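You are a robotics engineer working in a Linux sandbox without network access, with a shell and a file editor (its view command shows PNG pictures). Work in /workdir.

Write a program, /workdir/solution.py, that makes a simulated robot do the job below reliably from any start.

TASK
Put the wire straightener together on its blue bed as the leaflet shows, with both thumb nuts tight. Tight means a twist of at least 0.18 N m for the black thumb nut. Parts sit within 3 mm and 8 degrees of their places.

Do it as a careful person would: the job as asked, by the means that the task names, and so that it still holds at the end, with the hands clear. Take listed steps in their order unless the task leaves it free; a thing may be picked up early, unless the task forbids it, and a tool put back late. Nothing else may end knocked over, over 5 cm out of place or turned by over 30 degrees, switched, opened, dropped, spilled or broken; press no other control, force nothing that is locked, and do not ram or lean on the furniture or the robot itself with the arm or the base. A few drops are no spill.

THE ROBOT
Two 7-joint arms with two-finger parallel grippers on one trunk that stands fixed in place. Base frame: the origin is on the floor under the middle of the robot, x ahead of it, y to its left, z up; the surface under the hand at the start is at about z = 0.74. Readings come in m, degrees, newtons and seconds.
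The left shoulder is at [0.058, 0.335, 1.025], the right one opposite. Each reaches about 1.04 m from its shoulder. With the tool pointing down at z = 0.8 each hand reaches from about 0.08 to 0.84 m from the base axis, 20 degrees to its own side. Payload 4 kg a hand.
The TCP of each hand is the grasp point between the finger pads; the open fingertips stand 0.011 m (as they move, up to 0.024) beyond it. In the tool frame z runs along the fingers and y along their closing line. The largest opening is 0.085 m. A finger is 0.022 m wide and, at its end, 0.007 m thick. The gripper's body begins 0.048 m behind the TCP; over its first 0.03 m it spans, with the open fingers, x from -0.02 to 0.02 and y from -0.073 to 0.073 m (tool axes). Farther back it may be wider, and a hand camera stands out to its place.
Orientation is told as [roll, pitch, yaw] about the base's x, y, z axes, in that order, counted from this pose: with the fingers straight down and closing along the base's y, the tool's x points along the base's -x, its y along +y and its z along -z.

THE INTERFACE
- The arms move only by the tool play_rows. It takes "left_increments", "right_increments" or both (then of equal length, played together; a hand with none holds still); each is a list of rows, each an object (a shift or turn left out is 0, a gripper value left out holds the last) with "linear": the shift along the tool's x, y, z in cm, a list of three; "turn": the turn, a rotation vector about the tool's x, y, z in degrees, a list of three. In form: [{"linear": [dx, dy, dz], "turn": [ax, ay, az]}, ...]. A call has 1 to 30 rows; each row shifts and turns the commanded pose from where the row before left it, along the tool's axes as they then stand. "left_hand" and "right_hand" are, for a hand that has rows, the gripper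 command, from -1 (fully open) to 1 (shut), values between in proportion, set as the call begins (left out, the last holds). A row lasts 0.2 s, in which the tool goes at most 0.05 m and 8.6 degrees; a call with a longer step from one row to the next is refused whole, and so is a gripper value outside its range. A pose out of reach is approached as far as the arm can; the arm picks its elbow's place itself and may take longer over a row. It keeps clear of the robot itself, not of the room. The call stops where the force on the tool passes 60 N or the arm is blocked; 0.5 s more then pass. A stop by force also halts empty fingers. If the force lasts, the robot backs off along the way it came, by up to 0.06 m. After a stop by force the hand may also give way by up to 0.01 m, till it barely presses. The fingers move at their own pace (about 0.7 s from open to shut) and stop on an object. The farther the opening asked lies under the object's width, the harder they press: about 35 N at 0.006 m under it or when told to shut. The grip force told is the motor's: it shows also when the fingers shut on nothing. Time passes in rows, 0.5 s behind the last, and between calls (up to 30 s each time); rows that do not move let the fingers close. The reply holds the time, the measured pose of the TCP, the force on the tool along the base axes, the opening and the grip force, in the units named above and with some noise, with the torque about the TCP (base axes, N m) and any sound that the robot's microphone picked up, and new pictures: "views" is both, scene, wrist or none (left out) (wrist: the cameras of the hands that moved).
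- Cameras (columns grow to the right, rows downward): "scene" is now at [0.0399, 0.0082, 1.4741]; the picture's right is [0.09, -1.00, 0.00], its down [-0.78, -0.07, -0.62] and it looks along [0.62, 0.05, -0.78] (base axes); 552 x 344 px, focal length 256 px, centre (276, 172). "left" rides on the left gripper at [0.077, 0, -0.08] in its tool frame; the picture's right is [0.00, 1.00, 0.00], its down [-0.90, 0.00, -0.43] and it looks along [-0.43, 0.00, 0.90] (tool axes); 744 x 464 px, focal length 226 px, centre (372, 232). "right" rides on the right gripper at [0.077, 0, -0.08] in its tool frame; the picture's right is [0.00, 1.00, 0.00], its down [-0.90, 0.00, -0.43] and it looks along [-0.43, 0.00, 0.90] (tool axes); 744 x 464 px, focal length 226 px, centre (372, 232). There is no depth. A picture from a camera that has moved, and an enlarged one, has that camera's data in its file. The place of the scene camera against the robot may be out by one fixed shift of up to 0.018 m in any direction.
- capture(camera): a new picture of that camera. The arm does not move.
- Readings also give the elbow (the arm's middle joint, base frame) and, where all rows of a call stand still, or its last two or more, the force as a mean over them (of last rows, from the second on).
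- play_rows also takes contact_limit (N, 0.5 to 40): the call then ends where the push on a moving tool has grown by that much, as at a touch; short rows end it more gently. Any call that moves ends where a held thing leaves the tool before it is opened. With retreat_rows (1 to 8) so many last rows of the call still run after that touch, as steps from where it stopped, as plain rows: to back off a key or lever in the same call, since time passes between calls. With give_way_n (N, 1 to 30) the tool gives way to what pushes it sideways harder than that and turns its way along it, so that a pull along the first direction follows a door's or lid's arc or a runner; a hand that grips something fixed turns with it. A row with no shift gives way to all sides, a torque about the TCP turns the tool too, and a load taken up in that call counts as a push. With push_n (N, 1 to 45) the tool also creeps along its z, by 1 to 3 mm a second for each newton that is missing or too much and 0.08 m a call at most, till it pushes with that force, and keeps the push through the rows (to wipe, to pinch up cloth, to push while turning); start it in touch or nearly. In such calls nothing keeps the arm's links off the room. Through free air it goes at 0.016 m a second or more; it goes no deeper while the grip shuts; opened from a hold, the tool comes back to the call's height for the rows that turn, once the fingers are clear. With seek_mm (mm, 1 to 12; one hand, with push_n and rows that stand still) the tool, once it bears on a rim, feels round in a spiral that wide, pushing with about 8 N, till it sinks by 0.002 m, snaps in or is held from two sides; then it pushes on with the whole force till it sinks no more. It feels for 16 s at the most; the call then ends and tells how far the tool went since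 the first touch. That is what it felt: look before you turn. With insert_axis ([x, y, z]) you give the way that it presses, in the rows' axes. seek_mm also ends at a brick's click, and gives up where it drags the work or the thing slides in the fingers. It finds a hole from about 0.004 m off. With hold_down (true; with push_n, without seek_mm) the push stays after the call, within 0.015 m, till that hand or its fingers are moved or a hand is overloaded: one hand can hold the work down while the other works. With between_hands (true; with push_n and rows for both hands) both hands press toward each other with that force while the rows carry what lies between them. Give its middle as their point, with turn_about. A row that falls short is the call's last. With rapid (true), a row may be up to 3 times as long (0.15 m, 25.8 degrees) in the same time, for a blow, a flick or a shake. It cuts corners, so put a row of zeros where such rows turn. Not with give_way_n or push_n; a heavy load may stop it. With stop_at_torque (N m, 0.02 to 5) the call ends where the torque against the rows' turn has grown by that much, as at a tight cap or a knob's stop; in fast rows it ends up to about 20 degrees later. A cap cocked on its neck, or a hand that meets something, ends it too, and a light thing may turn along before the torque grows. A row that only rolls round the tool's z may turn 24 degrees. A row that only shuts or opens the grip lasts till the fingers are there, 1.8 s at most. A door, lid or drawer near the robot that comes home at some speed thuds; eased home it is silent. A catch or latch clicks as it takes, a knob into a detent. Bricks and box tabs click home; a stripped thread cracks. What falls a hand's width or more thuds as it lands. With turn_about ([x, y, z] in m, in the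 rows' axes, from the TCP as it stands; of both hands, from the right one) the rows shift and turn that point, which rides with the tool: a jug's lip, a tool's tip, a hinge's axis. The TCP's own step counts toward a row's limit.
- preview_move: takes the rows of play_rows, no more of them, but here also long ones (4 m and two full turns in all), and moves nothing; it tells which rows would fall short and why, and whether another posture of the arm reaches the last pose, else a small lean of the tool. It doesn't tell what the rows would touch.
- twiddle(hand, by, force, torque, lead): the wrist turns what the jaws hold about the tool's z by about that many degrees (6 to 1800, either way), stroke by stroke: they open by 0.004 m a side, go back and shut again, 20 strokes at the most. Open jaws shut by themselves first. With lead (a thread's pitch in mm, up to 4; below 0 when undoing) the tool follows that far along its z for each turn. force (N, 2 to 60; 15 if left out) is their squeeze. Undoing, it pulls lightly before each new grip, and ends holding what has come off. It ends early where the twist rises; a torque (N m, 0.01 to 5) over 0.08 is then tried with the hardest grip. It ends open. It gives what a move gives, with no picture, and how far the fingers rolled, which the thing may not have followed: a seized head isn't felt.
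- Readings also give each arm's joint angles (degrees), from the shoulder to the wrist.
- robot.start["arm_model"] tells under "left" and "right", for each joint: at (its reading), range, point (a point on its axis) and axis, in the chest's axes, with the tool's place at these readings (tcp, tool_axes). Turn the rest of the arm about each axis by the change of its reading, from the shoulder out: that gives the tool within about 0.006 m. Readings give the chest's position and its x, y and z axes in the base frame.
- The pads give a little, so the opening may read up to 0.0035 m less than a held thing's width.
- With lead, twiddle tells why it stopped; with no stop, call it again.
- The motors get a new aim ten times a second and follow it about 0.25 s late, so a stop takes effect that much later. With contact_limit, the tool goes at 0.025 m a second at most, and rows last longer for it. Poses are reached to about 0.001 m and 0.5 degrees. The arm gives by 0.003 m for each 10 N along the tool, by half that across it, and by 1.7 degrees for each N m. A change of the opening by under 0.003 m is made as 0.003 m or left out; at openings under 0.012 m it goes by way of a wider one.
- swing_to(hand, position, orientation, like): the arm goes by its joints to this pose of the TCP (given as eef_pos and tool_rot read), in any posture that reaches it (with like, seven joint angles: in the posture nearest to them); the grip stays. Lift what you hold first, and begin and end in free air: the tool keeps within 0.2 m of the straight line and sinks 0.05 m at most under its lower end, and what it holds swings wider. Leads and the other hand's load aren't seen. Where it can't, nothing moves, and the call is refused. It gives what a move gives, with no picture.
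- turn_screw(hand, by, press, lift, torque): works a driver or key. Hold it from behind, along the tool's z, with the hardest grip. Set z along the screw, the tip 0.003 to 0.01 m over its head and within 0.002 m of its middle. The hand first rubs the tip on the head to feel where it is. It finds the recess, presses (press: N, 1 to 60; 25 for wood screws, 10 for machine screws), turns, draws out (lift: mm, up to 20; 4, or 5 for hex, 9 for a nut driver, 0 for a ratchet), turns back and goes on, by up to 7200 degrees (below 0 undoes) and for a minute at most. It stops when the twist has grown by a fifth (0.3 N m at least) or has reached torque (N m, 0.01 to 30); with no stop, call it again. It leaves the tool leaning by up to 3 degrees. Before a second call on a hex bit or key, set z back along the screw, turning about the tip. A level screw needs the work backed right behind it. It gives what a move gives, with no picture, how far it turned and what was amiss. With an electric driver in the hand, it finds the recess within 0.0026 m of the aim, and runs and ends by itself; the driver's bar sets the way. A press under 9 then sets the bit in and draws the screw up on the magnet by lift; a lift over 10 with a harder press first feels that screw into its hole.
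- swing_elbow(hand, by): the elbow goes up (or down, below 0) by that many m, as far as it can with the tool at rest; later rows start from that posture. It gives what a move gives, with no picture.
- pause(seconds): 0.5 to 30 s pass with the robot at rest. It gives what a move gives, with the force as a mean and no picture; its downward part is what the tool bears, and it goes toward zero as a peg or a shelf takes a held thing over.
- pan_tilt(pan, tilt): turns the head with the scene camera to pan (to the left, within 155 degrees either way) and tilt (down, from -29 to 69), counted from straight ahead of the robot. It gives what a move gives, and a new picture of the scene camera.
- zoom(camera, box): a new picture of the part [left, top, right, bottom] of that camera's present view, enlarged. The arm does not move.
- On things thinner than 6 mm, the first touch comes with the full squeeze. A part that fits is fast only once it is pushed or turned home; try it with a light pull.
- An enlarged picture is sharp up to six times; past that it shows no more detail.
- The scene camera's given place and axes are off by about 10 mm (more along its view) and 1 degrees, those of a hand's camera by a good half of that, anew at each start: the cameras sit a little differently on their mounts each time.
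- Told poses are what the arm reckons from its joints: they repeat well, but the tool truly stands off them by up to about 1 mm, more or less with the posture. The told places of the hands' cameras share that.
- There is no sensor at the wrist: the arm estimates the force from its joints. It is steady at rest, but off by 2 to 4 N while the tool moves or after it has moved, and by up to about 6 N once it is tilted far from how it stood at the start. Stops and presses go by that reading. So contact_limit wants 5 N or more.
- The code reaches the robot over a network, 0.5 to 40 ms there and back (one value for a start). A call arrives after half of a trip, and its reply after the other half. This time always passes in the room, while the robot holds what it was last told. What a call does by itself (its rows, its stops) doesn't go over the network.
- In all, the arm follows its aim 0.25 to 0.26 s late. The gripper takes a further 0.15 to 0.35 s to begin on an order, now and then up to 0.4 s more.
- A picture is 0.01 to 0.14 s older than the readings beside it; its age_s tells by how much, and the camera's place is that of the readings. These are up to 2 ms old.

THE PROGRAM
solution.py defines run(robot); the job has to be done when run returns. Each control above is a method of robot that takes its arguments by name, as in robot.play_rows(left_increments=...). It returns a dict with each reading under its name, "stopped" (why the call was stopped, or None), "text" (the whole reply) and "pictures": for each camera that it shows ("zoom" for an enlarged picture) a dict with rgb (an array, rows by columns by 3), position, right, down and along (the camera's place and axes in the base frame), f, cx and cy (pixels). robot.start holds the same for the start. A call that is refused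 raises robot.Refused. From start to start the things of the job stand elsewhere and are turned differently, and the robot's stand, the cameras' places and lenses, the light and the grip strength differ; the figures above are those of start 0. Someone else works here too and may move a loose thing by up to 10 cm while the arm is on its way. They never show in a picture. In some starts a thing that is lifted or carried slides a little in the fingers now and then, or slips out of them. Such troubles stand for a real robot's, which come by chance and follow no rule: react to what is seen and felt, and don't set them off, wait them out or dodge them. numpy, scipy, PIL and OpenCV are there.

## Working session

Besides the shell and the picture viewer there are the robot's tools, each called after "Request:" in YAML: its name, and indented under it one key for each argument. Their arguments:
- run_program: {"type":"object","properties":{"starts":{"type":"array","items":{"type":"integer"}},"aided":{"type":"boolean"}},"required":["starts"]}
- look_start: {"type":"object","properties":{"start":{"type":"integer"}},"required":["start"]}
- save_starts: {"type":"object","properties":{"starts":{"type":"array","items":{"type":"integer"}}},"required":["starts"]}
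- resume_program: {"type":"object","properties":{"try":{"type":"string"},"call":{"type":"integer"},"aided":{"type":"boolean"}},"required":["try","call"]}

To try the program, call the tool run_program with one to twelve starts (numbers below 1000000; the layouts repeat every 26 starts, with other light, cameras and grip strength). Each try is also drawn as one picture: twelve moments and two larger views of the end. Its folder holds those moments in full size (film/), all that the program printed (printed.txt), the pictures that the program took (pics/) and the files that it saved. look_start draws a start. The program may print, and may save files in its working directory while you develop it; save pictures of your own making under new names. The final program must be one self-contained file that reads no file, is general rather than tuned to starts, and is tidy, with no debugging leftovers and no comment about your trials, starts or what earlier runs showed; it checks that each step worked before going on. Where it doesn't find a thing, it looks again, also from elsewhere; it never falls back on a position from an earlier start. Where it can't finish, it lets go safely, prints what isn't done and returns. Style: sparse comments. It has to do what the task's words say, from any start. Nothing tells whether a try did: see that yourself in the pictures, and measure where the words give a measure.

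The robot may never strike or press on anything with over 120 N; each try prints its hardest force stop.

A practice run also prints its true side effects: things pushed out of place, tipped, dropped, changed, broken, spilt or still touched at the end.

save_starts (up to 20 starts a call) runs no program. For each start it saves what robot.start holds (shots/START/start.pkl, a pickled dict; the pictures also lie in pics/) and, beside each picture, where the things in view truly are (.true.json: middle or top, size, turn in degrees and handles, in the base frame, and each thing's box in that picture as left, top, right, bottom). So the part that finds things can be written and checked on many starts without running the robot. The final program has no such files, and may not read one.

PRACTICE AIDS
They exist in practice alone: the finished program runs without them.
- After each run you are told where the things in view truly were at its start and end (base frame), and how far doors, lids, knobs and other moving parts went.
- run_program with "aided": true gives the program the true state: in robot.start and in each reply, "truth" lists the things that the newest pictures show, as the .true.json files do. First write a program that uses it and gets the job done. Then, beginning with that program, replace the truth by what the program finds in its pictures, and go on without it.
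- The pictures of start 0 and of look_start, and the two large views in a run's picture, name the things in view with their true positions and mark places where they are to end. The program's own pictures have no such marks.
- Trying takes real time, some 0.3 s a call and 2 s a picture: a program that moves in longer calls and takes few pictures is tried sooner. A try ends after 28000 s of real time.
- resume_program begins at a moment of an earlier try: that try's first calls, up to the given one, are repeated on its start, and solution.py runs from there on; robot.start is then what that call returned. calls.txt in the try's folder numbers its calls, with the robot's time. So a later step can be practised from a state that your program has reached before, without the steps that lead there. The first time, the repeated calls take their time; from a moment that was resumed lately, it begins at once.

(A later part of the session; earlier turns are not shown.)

```bash
cd /workdir && ls -la . src dev runs shots && cat build.sh && cat src/a_geom.py src/b_shapes.py
```

```text
.:
total 68
drwxr-xr-x  8 agent agent  4096 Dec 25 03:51 .
drwxr-xr-x 22 root  root   4096 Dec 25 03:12 ..
-rwxr-xr-x  1 agent agent   111 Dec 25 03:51 build.sh
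drwxr-xr-x  2 agent agent  4096 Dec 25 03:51 dev
drwxr-xr-x  2 agent agent  4096 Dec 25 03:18 pics
drwxr-xr-x  8 agent agent  4096 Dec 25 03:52 runs
drwxr-xr-x 15 agent agent  4096 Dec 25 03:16 shots
-rw-r--r--  1 agent agent 31352 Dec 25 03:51 solution.py
drwxr-xr-x  2 agent agent  4096 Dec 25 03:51 src
drwxr-xr-x  3 agent agent  4096 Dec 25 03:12 start0

dev:
total 68
drwxr-xr-x 2 agent agent 4096 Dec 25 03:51 .
drwxr-xr-x 8 agent agent 4096 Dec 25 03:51 ..
-rw-r--r-- 1 agent agent 2270 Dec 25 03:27 ba.py
-rw-r--r-- 1 agent agent  832 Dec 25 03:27 ba5.npy
-rw-r--r-- 1 agent agent 2020 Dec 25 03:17 base0.py
-rw-r--r-- 1 agent agent 1232 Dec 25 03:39 bed.pk
-rw-r--r-- 1 agent agent  590 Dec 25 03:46 chroma.py
-rw-r--r-- 1 agent agent 3970 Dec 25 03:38 fitlib.py
-rw-r--r-- 1 agent agent  184 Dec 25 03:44 mL.npy
-rw-r--r-- 1 agent agent 2568 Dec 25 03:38 mbed.py
-rw-r--r-- 1 agent agent 1510 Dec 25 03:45 mgrip.py
-rw-r--r-- 1 agent agent  692 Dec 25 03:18 mont.py
-rw-r--r-- 1 agent agent 4048 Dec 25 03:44 mparts.py
-rw-r--r-- 1 agent agent 1363 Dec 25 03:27 ortho.py
-rw-r--r-- 1 agent agent 2787 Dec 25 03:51 t_survey.py
-rw-r--r-- 1 agent agent  358 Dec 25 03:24 util.py
-rw-r--r-- 1 agent agent 1618 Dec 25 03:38 xsec.py

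runs:
total 32
drwxr-xr-x 8 agent agent 4096 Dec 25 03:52 .
drwxr-xr-x 8 agent agent 4096 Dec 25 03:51 ..
drwxr-xr-x 4 agent agent 4096 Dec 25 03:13 001_start0
drwxr-xr-x 4 agent agent 4096 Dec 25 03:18 003_start0
drwxr-xr-x 4 agent agent 4096 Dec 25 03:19 004_start0
drwxr-xr-x 4 agent agent 4096 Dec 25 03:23 005_start0
drwxr-xr-x 4 agent agent 4096 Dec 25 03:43 006_start0
drwxr-xr-x 4 agent agent 4096 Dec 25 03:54 007_start1

shots:
total 60
drwxr-xr-x 15 agent agent 4096 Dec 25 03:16 .
drwxr-xr-x  8 agent agent 4096 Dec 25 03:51 ..
drwxr-xr-x  3 agent agent 4096 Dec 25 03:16 0
drwxr-xr-x  3 agent agent 4096 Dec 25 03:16 1
drwxr-xr-x  3 agent agent 4096 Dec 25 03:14 10
drwxr-xr-x  3 agent agent 4096 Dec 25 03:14 11
drwxr-xr-x  3 agent agent 4096 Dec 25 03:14 12
drwxr-xr-x  3 agent agent 4096 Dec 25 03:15 2
drwxr-xr-x  3 agent agent 4096 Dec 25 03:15 3
drwxr-xr-x  3 agent agent 4096 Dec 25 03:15 4
drwxr-xr-x  3 agent agent 4096 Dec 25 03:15 5
drwxr-xr-x  3 agent agent 4096 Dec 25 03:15 6
drwxr-xr-x  3 agent agent 4096 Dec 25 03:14 7
drwxr-xr-x  3 agent agent 4096 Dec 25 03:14 8
drwxr-xr-x  3 agent agent 4096 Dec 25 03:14 9

src:
total 44
drwxr-xr-x 2 agent agent  4096 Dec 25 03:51 .
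drwxr-xr-x 8 agent agent  4096 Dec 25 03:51 ..
-rw-r--r-- 1 agent agent  6246 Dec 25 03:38 a_geom.py
-rw-r--r-- 1 agent agent  5603 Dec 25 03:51 b_shapes.py
-rw-r--r-- 1 agent agent 10398 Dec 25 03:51 c_vision.py
-rw-r--r-- 1 agent agent  6318 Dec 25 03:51 e_arm.py
#!/bin/bash
cd /workdir; cat "$@" > solution.py; python3 -c "import ast;ast.parse(open('solution.py').read())"
"""Assembles the wire straightener on its blue bed, step by step as the leaflet shows.

Poses are 4x4 matrices in metres; the shapes of the parts are written in millimetres.
"""
import itertools

import cv2
import numpy as np
from scipy.optimize import least_squares
from scipy.spatial.transform import Rotation

MM = 1e-3
DEG = np.pi / 180
EX, EY, EZ = np.eye(3)
HANDS = ("left", "right")


# ---------------------------------------------------------------- geometry

def rot(vector):
    return cv2.Rodrigues(np.asarray(vector, float))[0]


def rotvec(matrix):
    return Rotation.from_matrix(matrix[:3, :3]).as_rotvec()


def pose(position=(0, 0, 0), rotation=None):
    out = np.eye(4)
    out[:3, 3] = position
    if rotation is not None:
        out[:3, :3] = rotation
    return out


def inv(a):
    return pose(-a[:3, :3].T @ a[:3, 3], a[:3, :3].T)


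def apply(a, points):
    return np.asarray(points, float) @ a[:3, :3].T + a[:3, 3]


def shifted(a, offset):
    return pose(a[:3, 3] + offset, a[:3, :3])


def nudged(a, twist):
    """Shifts a pose by twist[:3] and turns it by twist[3:] about its own origin."""
    return pose(a[:3, 3] + twist[:3], rot(twist[3:6]) @ a[:3, :3])


def unit(v):
    return v / (np.linalg.norm(v, axis=-1, keepdims=True) + 1e-12)


def angle(a, b):
    return np.arccos(np.clip(unit(a) @ unit(b), -1, 1))


def align(a, b):
    """The least rotation that takes direction a to direction b."""
    axis = np.cross(a, b)
    if np.linalg.norm(axis) < 1e-6:
        axis = np.cross(a, EX if abs(unit(a)[0]) < 0.9 else EY)
    return rot(unit(axis) * angle(a, b))


def wrap(a):
    return (a + np.pi) % (2 * np.pi) - np.pi


# ---------------------------------------------------------------- shapes

class Shape:
    """A solid of boxes and upright cylinders, with the edges that a camera can see on it."""

    def __init__(self, spacing=1.5):
        self.spacing = spacing
        self.boxes = np.zeros((0, 6))
        self.cylinders = np.zeros((0, 5))
        self.barrels = np.zeros((0, 4))
        self.points = np.zeros((0, 3))
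        self.tangents = np.zeros((0, 3))
        self.hull = np.zeros((0, 3))

    def _steps(self, length, least=2):
        n = max(least, int(round(length / self.spacing)))
        return (np.arange(n) + 0.5) / n

    def _edge(self, points, tangents):
        self.points = np.vstack([self.points, points * MM])
        self.tangents = np.vstack([self.tangents, np.broadcast_to(tangents, points.shape)])

    def line(self, a, b):
        a, b = np.array(a, float), np.array(b, float)
        self._edge(a + np.outer(0.04 + 0.92 * self._steps(np.linalg.norm(b - a)), b - a), unit(b - a))

    def ring(self, centre, radius, u=EX, v=EY):
        t = 2 * np.pi * self._steps(2 * np.pi * radius, 16)[:, None]
        self._edge(centre + radius * (np.cos(t) * u + np.sin(t) * v), np.cos(t) * v - np.sin(t) * u)

    def box(self, a, b, edges=True, round_off=0.0):
        low, high = np.minimum(a, b) + round_off, np.maximum(a, b) - round_off
        self.boxes = np.vstack([self.boxes, np.r_[low + high, high - low] * MM / 2])
        corners = np.array(list(itertools.product(*zip(low, high))), float)
        self.hull = np.vstack([self.hull, corners * MM])
        for p, q in itertools.combinations(corners, 2):
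            if edges and np.count_nonzero(p - q) == 1:
                self.line(p, q)

    def cylinder(self, x, y, radius, bottom, top, sides=True):
        self.cylinders = np.vstack([self.cylinders, np.array([x, y, radius, bottom, top]) * MM])
        t = np.arange(24) * np.pi / 12
        for z in (bottom, top):
            self.hull = np.vstack([self.hull, np.c_[x + radius * np.cos(t), y + radius * np.sin(t), z + 0 * t] * MM])
        if sides:
            z = bottom + (top - bottom) * self._steps(top - bottom)
            self.barrels = np.vstack([self.barrels, np.c_[x + 0 * z, y + 0 * z, z, radius + 0 * z] * MM])

    def hides(self, points, eye, grow):
        """Which lines of sight from the points to the eye pass through the solid, grown by a margin."""
        p, d = points[:, None], (eye - points)[:, None] + 1e-12
        half = self.boxes[:, 3:] + grow
        a, b = (self.boxes[:, :3] - half - p) / d, (self.boxes[:, :3] + half - p) / d
        hidden = (np.maximum(np.minimum(a, b).max(2), 0) < np.minimum(np.maximum(a, b).min(2), 1)).any(1)
        c = self.cylinders
        if len(c):
            off, flat = p[..., :2] - c[:, :2], d[..., :2]
            square = (flat ** 2).sum(2)
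            mid = -(off * flat).sum(2) / square
            span = np.sqrt(np.maximum(mid ** 2 - ((off ** 2).sum(2) - (c[:, 2] + grow) ** 2) / square, 0))
            a, b = (c[:, 3] - grow - p[..., 2]) / d[..., 2], (c[:, 4] + grow - p[..., 2]) / d[..., 2]
            enter = np.maximum(np.maximum(mid - span, np.minimum(a, b)), 0)
            hidden |= (enter < np.minimum(np.minimum(mid + span, np.maximum(a, b)), 1)).any(1)
        return hidden

    def edges(self, eye):
        """Points on all edges and on the outlines of the cylinders as seen from the eye, with their tangents."""
        b = self.barrels
        toward = eye[:2] - b[:, :2]
        lean = np.arccos(np.minimum(b[:, 3] / (np.linalg.norm(toward, axis=1) + 1e-9), 1))
        t = np.arctan2(toward[:, 1], toward[:, 0])
        sides = [b[:, :3] + b[:, 3:] * np.c_[np.cos(a), np.sin(a), 0 * a] for a in (t - lean, t + lean)]
        return np.vstack([self.points] + sides), np.vstack([self.tangents, np.tile(EZ, (2 * len(b), 1))])

    def shows(self, points, tangents, eye):
        return ~self.hides(points, eye, -0.06 * MM) & (np.abs((unit(eye - points) * tangents).sum(1)) < 0.95)

    def distance(self, points):
        p, c = points[:, None], self.cylinders
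        round_gap = np.stack([np.linalg.norm(p[..., :2] - c[:, :2], axis=2) - c[:, 2],
                              np.maximum(c[:, 3] - p[..., 2], p[..., 2] - c[:, 4])], 2)
        best = np.full(len(points), np.inf)
        for gap in (np.abs(p - self.boxes[:, :3]) - self.boxes[:, 3:], round_gap):
            if gap.size:
                signed = np.linalg.norm(np.maximum(gap, 0), axis=2) + np.minimum(gap.max(2), 0)
                best = np.minimum(best, signed.min(1))
        return best


def add_pin(shape, x, y, radius, bottom, top, chamfer):
    shape.cylinder(x, y, radius, bottom, top - chamfer)
    shape.cylinder(x, y, radius - chamfer, top - chamfer, top, sides=False)
    for z, r in ((top, radius - chamfer), (top - chamfer, radius), (bottom, radius)):
        shape.ring((x, y, z), r)


def add_wall(shape, a, b, outward, thickness, height, chamfer):
    a, b, outward = (np.r_[v, 0.0] for v in (a, b, outward))
    shape.box(a, b + outward * thickness + EZ * (height - chamfer), edges=False)
    shape.box(a + outward * chamfer, b + outward * thickness + EZ * height, edges=False)
    for out, z in ((0, 0), (0, height - chamfer), (chamfer, height), (thickness, height), (thickness, 0)):
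        shape.line(a + outward * out + EZ * z, b + outward * out + EZ * z)


def add_bush(shape, radius, bottom, top, bore, ends=(-1, 1), chamfer=0.6):
    """A chamfered disc on the z axis, with the mouth of its bore at the given ends."""
    shape.cylinder(0, 0, radius, bottom + chamfer, top - chamfer)
    shape.cylinder(0, 0, radius - chamfer, bottom, top, sides=False)
    for end, z in ((-1, bottom), (1, top)):
        shape.ring((0, 0, z - end * chamfer), radius)
        if end in ends:
            shape.ring((0, 0, z), radius - chamfer)
            shape.ring((0, 0, z - 0.05 * end * chamfer), bore)


BED_SIZE = np.array([112, 250, 17.5])
PINS = [(17, -50), (17, 0), (17, 50)]
POSTS = [(-17, -81), (17, 81)]
POST_TOP, STUD_TOP = 26.5, 42.5


def bed_shape():
    """The bed's frame lies in the middle of its top face; x points from the bar's slot to the fixed pins."""
    s = Shape(3)
    s.box(BED_SIZE * (-0.5, -0.5, -1), BED_SIZE * (0.5, 0.5, 0), round_off=0.35)
    for x, y in PINS:
        add_pin(s, x, y, 3.97, 0, 26.1, 1.2)
    for x, y in POSTS:
        s.cylinder(x, y, 6.97, 0, POST_TOP)
        s.cylinder(x, y, 3, POST_TOP, STUD_TOP - 1)
        for z, r in ((0, 6.97), (POST_TOP, 6.97), (STUD_TOP, 2)):
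            s.ring((x, y, z), r)
    for side, j in itertools.product((-1, 1), repeat=2):
        add_wall(s, (-41.3, 25 * side + 10.45 * j), (-4.7, 25 * side + 10.45 * j), (0, j), 3.1, 5, 1)
        add_wall(s, (-10.3, 110 * side + 6.35 * j), (10.3, 110 * side + 6.35 * j), (0, j), 3.1, 9, 1.2)
        add_wall(s, (10.3 * j, 110 * side - 6.35), (10.3 * j, 110 * side + 6.35), (j, 0), 3.1, 9, 1.2)
    for side in (-1, 1):
        add_wall(s, (-4.7, 25 * side - 10.45), (-4.7, 25 * side + 10.45), (1, 0), 3.1, 5, 1)
        add_wall(s, (-49.2, 40.45 * side), (-37.6, 40.45 * side), (0, side), 4.05, 6, 1)
    add_wall(s, (-49.2, -40.45), (-49.2, 40.45), (-1, 0), 4.05, 6, 1)
    return s


def part_shapes():
    """Each part's frame lies in the middle of its underside, with z up as it is fitted."""
    s = {name: Shape(1.2) for name in ("block", "spacer", "roller", "guide", "nut")}
    s.update(bar=Shape(2.5), plate=Shape(4))
    s["block"].box((-18, -10, 0), (18, 10, 10), round_off=0.22)
    add_pin(s["block"], 6.2, 0, 3.97, 9.8, 26, 1.2)
    s["bar"].box((-3.5, -40, 0), (3.5, 40, 26), round_off=0.12)
    add_bush(s["spacer"], 7.97, 0, 10, 4.55)
    add_bush(s["roller"], 15.95, 0, 5, 4.55, ends=(-1,))
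    add_bush(s["roller"], 15.95, 9, 14, 4.55, ends=(1,))
    s["roller"].cylinder(0, 0, 13.5, 5, 9, sides=False)
    s["guide"].box((-10, -6, 0), (10, 6, 30), round_off=0.22)
    add_bush(s["nut"], 12.96, 3.6, 16, 3.6, ends=(1,))
    add_bush(s["nut"], 8, 0, 4.2, 3.5, ends=(-1,))
    s["plate"].box((-27.95, -93.9, 0), (27.95, 93.9, 6))
    for side in (-1, 1):
        s["guide"].ring((0, 5.78 * side, 17), 1.9, EX, EZ)
    for (x, y), z in itertools.product(POSTS, (0, 6)):
        s["plate"].ring((x, y, z), 3.65)
    return s


def finger_tip(opening):
    """How far the fingertips stand beyond the TCP (mm) at an opening (mm)."""
    return np.sqrt(57.15 ** 2 - (opening / 2 - 4.9) ** 2) - 32.5


def gripper_shape(opening):
    s, half, tip = Shape(), opening / 2, finger_tip(opening)
    for side in (-1, 1):
        for x, y0, y1, z0, z1 in ((11, half, half + 7.2, tip - 37.5, tip),
                                  (7.5, half + 7, half + 12.3, tip - 38, tip - 4.5),
                                  (19.5, half, half + 14, tip - 52, tip - 37),
                                  (14, half + 14, half + 31, tip - 56, tip - 42),
                                  (19.5, max(half - 17, 0), min(half + 42, 74), -55, tip - 52)):
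            s.box((-x, side * y0, z0), (x, side * y1, z1), edges=False)
    for low, high in (((-20, -74, -100), (20, 74, -48)), ((-60, -21, -124), (-20, 21, -83)),
                      ((36, -14, -126), (96, 14, -84)), ((30, -49, -175), (74, 49, -132))):
        s.box(low, high, edges=False)
    s.cylinder(0, 0, 41, -340, -98, sides=False)
    return s


BED = bed_shape()
SHAPES = part_shapes()


class Thing:
    def __init__(self, kind, at, shape=None):
        self.kind, self.at, self.shape = kind, at, shape or SHAPES[kind]
        low, high = self.shape.hull.min(0), self.shape.hull.max(0)
        self.middle, self.radius = (low + high) / 2, np.linalg.norm(high - low) / 2

    @property
    def centre(self):
        return apply(self.at, self.middle)

    @property
    def hull(self):
        return apply(self.at, self.shape.hull)

    def hides(self, points, eye, grow=0.5 * MM):
        rays = unit(points - eye)
        off = self.centre - eye
        near = off @ off - (rays @ off) ** 2 < (self.radius + 2 * grow) ** 2
        if near.any():
            back = inv(self.at)
            near[near] = self.shape.hides(apply(back, points[near]), apply(back, eye), grow)
        return near
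```

```bash
cd /workdir && cat src/c_vision.py src/e_arm.py dev/t_survey.py
```

```text
# ---------------------------------------------------------------- pictures

class Shot:
    """A picture of a hand camera, with the place that it was taken from."""

    def __init__(self, picture, arm):
        u, _, v = np.linalg.svd(np.stack([picture[k] for k in ("right", "down", "along")], 1))
        self.arm, self.told = arm, pose(picture["position"], u @ v)
        self.f, self.principal = picture["f"], np.array([picture["cx"], picture["cy"]]) - 0.5
        self.rgb = np.asarray(picture["rgb"])
        self.size = np.array(self.rgb.shape[1::-1])
        self.tone = cv2.GaussianBlur(np.log(self.rgb.astype(np.float32) + 16), (0, 0), 0.8)
        self.tool = self.told @ inv(arm.bracket)
        self.gripper = Thing("gripper", self.tool, gripper_shape(arm.opening))
        self.gripper.shape.boxes = self.gripper.shape.boxes[:-2]

    @property
    def camera(self):
        return self.told @ self.arm.mount

    @property
    def eye(self):
        return self.camera[:3, 3]

    def project(self, points, camera=None):
        q = apply(inv(self.camera if camera is None else camera), points)
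        return q[..., :2] / np.maximum(q[..., 2:], 1e-3) * self.f + self.principal

    def on_level(self, pixels, z):
        flat = (np.asarray(pixels, float) - self.principal) / self.f
        rays = np.concatenate([flat, np.ones_like(flat[..., :1])], -1) @ self.camera[:3, :3].T
        return self.eye + rays * (z - self.eye[2]) / np.minimum(rays[..., 2:], -1e-3)

    def pixel_size(self, point):
        return max(apply(inv(self.camera), point)[2], 0.01) / self.f

    def frames(self, points, border=4):
        uv = self.project(points)
        return ((uv > border) & (uv < self.size - 1 - border)).all(-1)

    def outline(self, thing, others=()):
        """The thing's edge points (in its own frame) that are in sight, with their pixels and normals."""
        eye = apply(inv(thing.at), self.eye)
        local, tangents = thing.shape.edges(eye)
        points = apply(thing.at, local)
        seen = self.frames(points)
        seen[seen] = thing.shape.shows(local[seen], tangents[seen], eye)
        for other in (self.gripper, *others):
            if other is not thing:
                seen[seen] = ~other.hides(points[seen], self.eye)
        uv = self.project(points[seen])
        along = unit(self.project(apply(thing.at, local[seen] + 1e-4 * tangents[seen])) - uv)
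        return local[seen], uv, along[:, ::-1] * (1, -1)

    def edges_near(self, uv, normals, reach):
        """For each pixel the offset along its normal to the likeliest edge, and how distinct that is (0 to 1)."""
        steps = np.arange(-int(reach) - 3, int(reach) + 4)
        profile = 0
        for aside in range(-2, 3):
            grid = (uv + aside * normals[:, ::-1] * (1, -1))[:, None] + steps[:, None] * normals[:, None]
            profile = profile + cv2.remap(self.tone, grid.astype(np.float32), None, cv2.INTER_LINEAR,
                                          borderMode=cv2.BORDER_REPLICATE) / 5
        slope = np.linalg.norm(profile[:, 2:] - profile[:, :-2], axis=2) / 2
        before, here, after = slope[:, :-2], slope[:, 1:-1], slope[:, 2:]
        peak = (here >= before) & (here > after)
        merit = peak * here / (here + 0.04) * np.exp(-(steps[2:-2] / reach) ** 2)
        best = np.arange(len(uv)), merit.argmax(1)
        fine = 0.5 * (before - after)[best] / np.minimum((before - 2 * here + after)[best], -1e-6)
        strength = (here * peak)[best] ** 2
        return steps[2:-2][best[1]] + fine * peak[best], strength / (strength + 0.025 ** 2)


def matches(thing, shot, others, reach):
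    local, uv, normals = shot.outline(thing, others)
    if not len(local):
        return local, uv, normals, np.zeros(0), 1.0
    pixels = np.clip(reach / shot.pixel_size(thing.centre), 2, 30)
    offsets, weights = shot.edges_near(uv, normals, pixels)
    return local, uv + offsets[:, None] * normals, normals, weights, 0.3 * pixels


def agreement(thing, shots, others=()):
    """The share of the thing's edges in sight that the pictures show where they should be."""
    scores = [np.zeros(0)]
    for shot in shots:
        local, targets, normals, weights, _ = matches(thing, shot, others, 0.5 * MM)
        miss = ((shot.project(apply(thing.at, local)) - targets) * normals).sum(1)
        scores.append(weights * np.exp(-(miss / max(0.45 * MM / shot.pixel_size(thing.centre), 1.3)) ** 2))
    scores = np.concatenate(scores)
    return scores.sum() / (len(scores) + 3)


def refine(thing, shots, slack, others=(), reaches=(2, 1.2, 0.7, 0.4), axes=np.eye(3)):
    """Pulls a thing's pose onto the edges in the pictures.

    slack holds how far it may be from its present pose: three shifts (mm) and three turns (degrees) on the axes.
    """
    start, first = thing.centre, thing.at[:3, :3]
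    frame = np.kron(np.eye(2), axes)
    stiffness = frame @ np.diag((np.array(slack) * np.repeat([MM, DEG], 3)) ** -2.0) @ frame.T
    for reach in reaches:
        found = [matches(thing, shot, others, reach * MM) for shot in shots]
        for _ in range(3):
            normal = stiffness.copy()
            gradient = stiffness @ np.r_[thing.centre - start, rotvec(thing.at[:3, :3] @ first.T)]
            for shot, (local, targets, normals, weights, spread) in zip(shots, found):
                points, camera = apply(thing.at, local), shot.camera
                q = apply(inv(camera), points)
                miss = ((shot.project(points) - targets) * normals).sum(1)
                pull = np.c_[normals, -(normals * q[:, :2]).sum(1) / q[:, 2]] * shot.f / q[:, 2:] @ camera[:3, :3].T
                rows = np.c_[pull, np.cross(points - thing.centre, pull)]
                trust = 0.25 * weights / (spread ** 2 + miss ** 2)
                normal += rows.T @ (trust[:, None] * rows)
                gradient += rows.T @ (trust * miss)
            step = -np.linalg.solve(normal, gradient)
            pivot = pose(thing.centre)
            thing.at = nudged(pivot, step) @ inv(pivot) @ thing.at
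    return agreement(thing, shots, others)


class EdgeMap:
    """A coarse map of a picture's edges by direction, to try many poses of a thing quickly."""

    def __init__(self, shot, near, grain, search):
        self.shot = shot
        self.scale = min(1.0, shot.pixel_size(near) / grain)
        self.search = int(np.ceil(search / shot.pixel_size(near) * self.scale))
        small = cv2.resize(shot.tone, None, fx=self.scale, fy=self.scale, interpolation=cv2.INTER_AREA)
        gx, gy = cv2.Sobel(small, -1, 1, 0) / 8, cv2.Sobel(small, -1, 0, 1) / 8
        whole = (gx ** 2 + gy ** 2).sum(2) + 1e-9
        maps = []
        for a in np.arange(8) * np.pi / 8:
            power = ((gx * np.cos(a) + gy * np.sin(a)) ** 2).sum(2)
            maps.append(cv2.GaussianBlur((power / whole) ** 3 * power / (power + 0.05 ** 2), (0, 0), 0.7))
        self.maps = np.pad(np.array(maps, np.float32), ((0, 0), *[(self.search + 1,) * 2] * 2))

    def slide(self, thing, others=()):
        """Shifts a thing on its level to where its edges fit best, and tells how well."""
        _, uv, normals = self.shot.outline(thing, others)
        bins = np.round(np.arctan2(normals[:, 1], normals[:, 0]) * 8 / np.pi).astype(int) % 8
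        corner = np.round((uv + 0.5) * self.scale + 0.5).astype(int)
        side = 2 * self.search + 1
        windows = np.lib.stride_tricks.sliding_window_view(self.maps, (side, side), (1, 2))
        total = windows[bins, corner[:, 1], corner[:, 0]].sum(0) / (len(uv) + 3)
        row, column = np.unravel_index(total.argmax(), total.shape)
        centre = thing.centre
        pixel = self.shot.project(centre) + (np.array([column, row]) - self.search) / self.scale
        thing.at = shifted(thing.at, self.shot.on_level(pixel, centre[2]) - centre)
        return total.max()


def calibrate(arm, sightings, bed):
    """Finds how the camera sits on the hand, and where the bed is, from shots with their matches on the bed."""
    slack = np.r_[[8 * MM] * 3, [0.8 * DEG] * 3, [20 * MM] * 3, [5 * DEG] * 3,
                  ([0.25 * MM] * 3 + [0.04 * DEG] * 3) * len(sightings)]

    def unpack(x):
        v = (x * slack).reshape(-1, 6)
        return pose(v[0, :3], rot(v[0, 3:])), nudged(bed, v[1]), v[2:]

    def misses(x, robust):
        mount, at, errors = unpack(x)
        out = [x, at[:2, 2] / (0.15 * DEG)]
        for error, (shot, (local, targets, normals, weights, spread)) in zip(errors, sightings):
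            seen = shot.project(apply(at, local), nudged(shot.told @ mount, error))
            miss = ((seen - targets) * normals).sum(1) / spread
            out.append(0.5 * weights * (np.sign(miss) * np.sqrt(np.log1p(miss ** 2)) if robust else miss))
        return np.concatenate(out)

    x = np.zeros(len(slack))
    for robust in (False, True):
        x = least_squares(misses, x, args=(robust,), max_nfev=15).x
    arm.mount, bed, _ = unpack(x)
    return bed


def warmth(shot):
    """Red over blue, which hardly changes in shadow: wood is warm, steel and plastic are not."""
    return shot.tone[..., 0] - shot.tone[..., 2]


def sight_bed(shot, level):
    """Looks for the bed by its colour and size; gives it with how well its edges agree."""
    blue = cv2.morphologyEx((warmth(shot) < -0.15).astype(np.uint8), cv2.MORPH_OPEN, np.ones((3, 3)))
    best = 0.0, None
    for contour in cv2.findContours(blue, cv2.RETR_EXTERNAL, cv2.CHAIN_APPROX_NONE)[0]:
        points = shot.on_level(contour[:, 0], level)[:, :2] / MM
        centre, size, turn = cv2.minAreaRect(points.astype(np.float32))
        if not (0.85 < max(size) / BED_SIZE[1] < 1.2 and 0.8 < min(size) / BED_SIZE[0] < 1.35):
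            continue
        yaw = turn * DEG + (np.pi / 2 if size[0] > size[1] else 0)
        centre = np.r_[np.array(centre) * MM, level]
        edges, tries = EdgeMap(shot, centre, 1.0 * MM, 15 * MM), []
        for flip, turn, rise in itertools.product((0, np.pi), (-2, -1, 0, 1, 2), range(-15, 16, 3)):
            along = (centre - shot.eye) * rise * MM / (level - shot.eye[2])
            bed = Thing("bed", pose(centre + along, rot(EZ * (yaw + flip + turn * DEG))), BED)
            tries.append((edges.slide(bed), bed))
        for _, bed in sorted(tries, key=lambda t: -t[0])[:3]:
            best = max(best, (refine(bed, [shot], (9, 9, 9, 2, 2, 2)), bed), key=lambda t: t[0])
    return best


# ---------------------------------------------------------------- arms

DOWN = np.diag([-1.0, 1.0, -1.0])
UPPER_ARM, FOREARM, HAND = 0.4208, 0.3143, 0.3094
FULL_OPENING = 85.2


def aimed(direction, spin):
    """The tool's axes when it points in a direction, spun about the vertical before it leans."""
    return align(-EZ, direction) @ rot(EZ * spin) @ DOWN


def spin_of(tool):
    flat = align(-EZ, tool[:3, 2]).T @ tool[:3, :3] @ DOWN
    return np.arctan2(flat[1, 0], flat[0, 0])


def glide(start, goal, laps=0, step=0.048):
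    """Poses, one for each row, from start to goal; laps adds whole turns to the spin."""
    spin = wrap(spin_of(goal) - spin_of(start)) + 2 * np.pi * laps
    turn = np.hypot(spin, angle(start[:3, 2], goal[:3, 2])) + 0.15 * angle(start[:3, 2], goal[:3, 2])
    count = int(max(np.linalg.norm(goal[:3, 3] - start[:3, 3]) / step, turn / (7.8 * DEG))) + 1
    mixes = [(t, (1 - t) * start + t * goal) for t in np.arange(1, count + 1) / count]
    lean = rotvec(align(start[:3, 2], goal[:3, 2]))
    return [pose(mix[:3, 3], aimed(rot(lean * t) @ start[:3, 2], spin_of(start) + t * spin)) for t, mix in mixes]


def as_rows(start, poses):
    steps = [inv(a) @ b for a, b in zip([start] + poses, poses)]
    return [{"linear": (s[:3, 3] * 100).tolist(), "turn": (rotvec(s) / DEG).tolist()} for s in steps]


class Arm:
    def __init__(self, robot, name, readings):
        self.robot, self.name, self.readings = robot, name, readings
        self.side = 1 if name == "left" else -1
        model, picture = robot.start["arm_model"][name], robot.start["pictures"][name]
        self.shoulder = np.array(readings["chest position"]) + np.r_[model["point"][0][:2], model["point"][1][2]]
        tool_axes, points, axes = (np.array(model[k]) for k in ("tool_axes", "point", "axis"))
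        self.roll_sense = np.sign(axes[6] @ tool_axes[2])
        hinge = tool_axes @ np.cross(points[5] - points[3], tool_axes[2])
        self.roll_zero = model["at"][6] * DEG + self.roll_sense * np.arctan2(hinge[1], hinge[0])
        self.mount, self.bracket = np.eye(4), np.eye(4)
        self.bracket = inv(self.tool) @ Shot(picture, self).told
        self.native = picture["f"], np.array([picture["cx"], picture["cy"]]), np.array(picture["rgb"].shape[1::-1])

    def read(self, what):
        return self.readings[f"{self.name}_{what}"]

    @property
    def tool(self):
        return pose(self.read("eef_pos"), Rotation.from_euler("xyz", self.read("tool_rot"), True).as_matrix() @ DOWN)

    @property
    def opening(self):
        return self.read("gripper_width") / MM

    @property
    def roll(self):
        return self.read("joint angles")[6] * DEG

    @property
    def camera(self):
        """The camera's pose in the tool frame."""
        return self.bracket @ self.mount

    def posture(self, tools):
        """For tool poses: the reach to spare, the bend of the wrist and the angle of the last joint."""
        z = tools[:, :3, 2]
        span = tools[:, :3, 3] - HAND * z - self.shoulder
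        length, line = np.linalg.norm(span, axis=1, keepdims=True), unit(span)
        out = unit(np.cross(EZ, line))
        bulge = np.cos(35 * DEG) * np.cross(line, out) + np.sin(35 * DEG) * self.side * out
        along = (length ** 2 + UPPER_ARM ** 2 - FOREARM ** 2) / (2 * length)
        forearm = unit(span - along * line - np.sqrt(np.maximum(UPPER_ARM ** 2 - along ** 2, 0)) * bulge)
        hinge = np.einsum("nij,ni->nj", tools[:, :3, :3], np.cross(forearm, z))
        roll = wrap(self.roll_zero - self.roll_sense * np.arctan2(hinge[:, 1], hinge[:, 0]))
        return UPPER_ARM + FOREARM - length[:, 0], np.arccos(np.clip((forearm * z).sum(1), -1, 1)), roll

    def strain(self, tools):
        """A cost for each tool pose that grows toward the arm's limits and is infinite past them."""
        spare, bend, roll = self.posture(tools)
        cost = (np.maximum(0.035 - spare, 0) / 0.02) ** 2 + (np.maximum(np.abs(roll) / DEG - 115, 0) / 30) ** 2
        cost += (np.maximum(35 - bend / DEG, 0) / 15) ** 2 + (np.maximum(bend / DEG - 95, 0) / 12) ** 2
        beyond = (spare < 0.006) | (spare > 0.4) | (bend > 112 * DEG) | (np.abs(roll) > 165 * DEG)
        return np.where(beyond, np.inf, cost)

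    def call(self, control, **arguments):
        reply = getattr(self.robot, control)(**arguments)
        self.readings.update(reply)
        return reply

    def follow(self, poses, **options):
        """Plays the poses as rows; tells why it was stopped, if it was."""
        rows = as_rows(self.tool, poses)
        for first in range(0, len(rows), 30):
            reply = self.call("play_rows", **{f"{self.name}_increments": rows[first:first + 30]}, **options)
            if reply["stopped"]:
                return reply["stopped"]
        return None

    def move(self, goal, step=0.048, **options):
        return self.follow(glide(self.tool, goal, step=step), **options)

    def reaches(self, poses):
        """Asks the robot whether the arm can follow the poses from where it is."""
        stride = len(poses) // 30 + 1
        rows = as_rows(self.tool, poses[::-1][::stride][::-1])
        try:
            return "fall short" not in self.robot.preview_move(**{f"{self.name}_increments": rows})["text"]
        except self.robot.Refused:
            return False

    def grip_command(self, opening):
        return {f"{self.name}_hand": float(np.clip(1 - 2 * opening / FULL_OPENING, -1, 1))}

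    def grip(self, opening):
        self.call("play_rows", **{f"{self.name}_increments": [{}]}, **self.grip_command(opening))

    def snap(self, points=None):
        """A picture of the hand's camera, enlarged to show the points."""
        if points is None:
            return Shot(self.robot.capture(camera=self.name)["pictures"][self.name], self)
        f, principal, size = self.native
        q = apply(inv(self.tool @ self.camera), points)
        uv = np.clip(q[:, :2] / np.maximum(q[:, 2:], 0.01) * f + principal, 0, size)
        half = size / 2 * np.clip(((uv.max(0) - uv.min(0)) / size).max(), 1 / 6, 1)
        middle = np.clip((uv.max(0) + uv.min(0)) / 2, half, size - half)
        box = [int(round(v)) for v in (*(middle - half), *(middle + half))]
        return Shot(self.robot.zoom(camera=self.name, box=box)["pictures"]["zoom"], self)


def run(robot):
    import time, pickle
    t0=time.time()
    readings=dict(robot.start); arms=[Arm(robot,h,readings) for h in HANDS]
    level=0.775; log=[]
    def keep(tag,s): log.append(dict(tag=tag,hand=s.arm.name,rgb=s.rgb,told=s.told,f=s.f,principal=s.principal,opening=s.arm.opening))
    def go(arm,goal):
        best=min((glide(arm.tool,goal,k) for k in(-1,0,1)),key=lambda p:np.abs((lambda r:r-r[0]+arm.roll)(np.unwrap(arm.posture(np.array([arm.tool]+p))[2]))).max())
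        ok=arm.reaches(best); s=arm.follow(best); sp,be,ro=arm.posture(goal[None])
        print(arm.name,ok,s,'pred',(sp*1000).round(),(be/DEG).round(),(ro/DEG).round(),'J',arm.read('joint angles'),'err',((arm.tool-goal)[:3,3]*1000).round(1))
    guess=None
    for arm in arms:
        go(arm,pose((0.33,arm.side*0.40,1.0),DOWN))
    for arm in arms:
        go(arm,pose((0.52,arm.side*0.05,1.0),aimed(unit(np.array([0.1,0,-1])),0)))
        s=arm.snap(); keep('first',s); sc,bed=sight_bed(s,level); print('bed',sc,bed.at[:3,3],rotvec(bed.at)/DEG)
        sight=[]
        for lean,heading,spin in((-10,0,0),(28,0,0),(28,-50,60),(28,50,90),(25,0,160),(5,0,100)):
            out=np.arctan2(*(bed.centre-arm.shoulder)[1::-1])+heading*DEG*arm.side
            d=np.array([np.sin(lean*DEG)*np.cos(out),np.sin(lean*DEG)*np.sin(out),-np.cos(lean*DEG)])
            R=aimed(d,spin*DEG*arm.side); look=R@arm.camera[:3,:3]@unit(np.array([0,-0.15,1]))
            T=pose(bed.centre-look*0.24-R@arm.camera[:3,3],R); T[2,3]=max(T[2,3],0.89)
            while arm.posture(T[None])[0][0]<0.02: T=shifted(T,-0.01*unit((T[:3,3]-arm.shoulder)*[1,1,0]))
            go(arm,T); s=arm.snap(apply(bed.at,BED.hull*[1.25,1.12,1])); keep('cal',s)
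            sc,b=sight_bed(s,level)
            if b is None: print('no bed'); continue
            print('   ',round(sc,2),b.at[:3,3].round(4),(rotvec(b.at)/DEG).round(2)); sight.append((s,matches(b,s,(),0.4*MM)))
        bed.at=calibrate(arm,sight,bed.at)
        print('CAL',arm.name,(arm.mount[:3,3]*1000).round(2),(rotvec(arm.mount)/DEG).round(2),'bed',bed.at[:3,3].round(4),(rotvec(bed.at)/DEG).round(2),[round(agreement(bed,[s]),2) for s,_ in sight],time.time()-t0)
        log.append(dict(tag='mount',hand=arm.name,mount=arm.mount,bracket=arm.bracket,bed=bed.at))
        for y in (0.10,0.36):
            T=pose(bed.centre*[1,1,0]+[-0.03,arm.side*y,0.98],aimed(unit(np.array([0.15,0,-1])),0))
            go(arm,T); keep('wide',arm.snap())
            for dx in(-0.12,0.10):
                c=bed.centre*[1,1,0]+[dx,arm.side*y,0.76]
                keep('tile',arm.snap(c+np.array([[-0.12,-0.17,0],[0.12,0.17,0],[-0.12,0.17,0],[0.12,-0.17,0]])))
        go(arm,pose((0.33,arm.side*0.40,1.0),DOWN))
    pickle.dump(log,open('log.pk','wb')); print('real',time.time()-t0)
```

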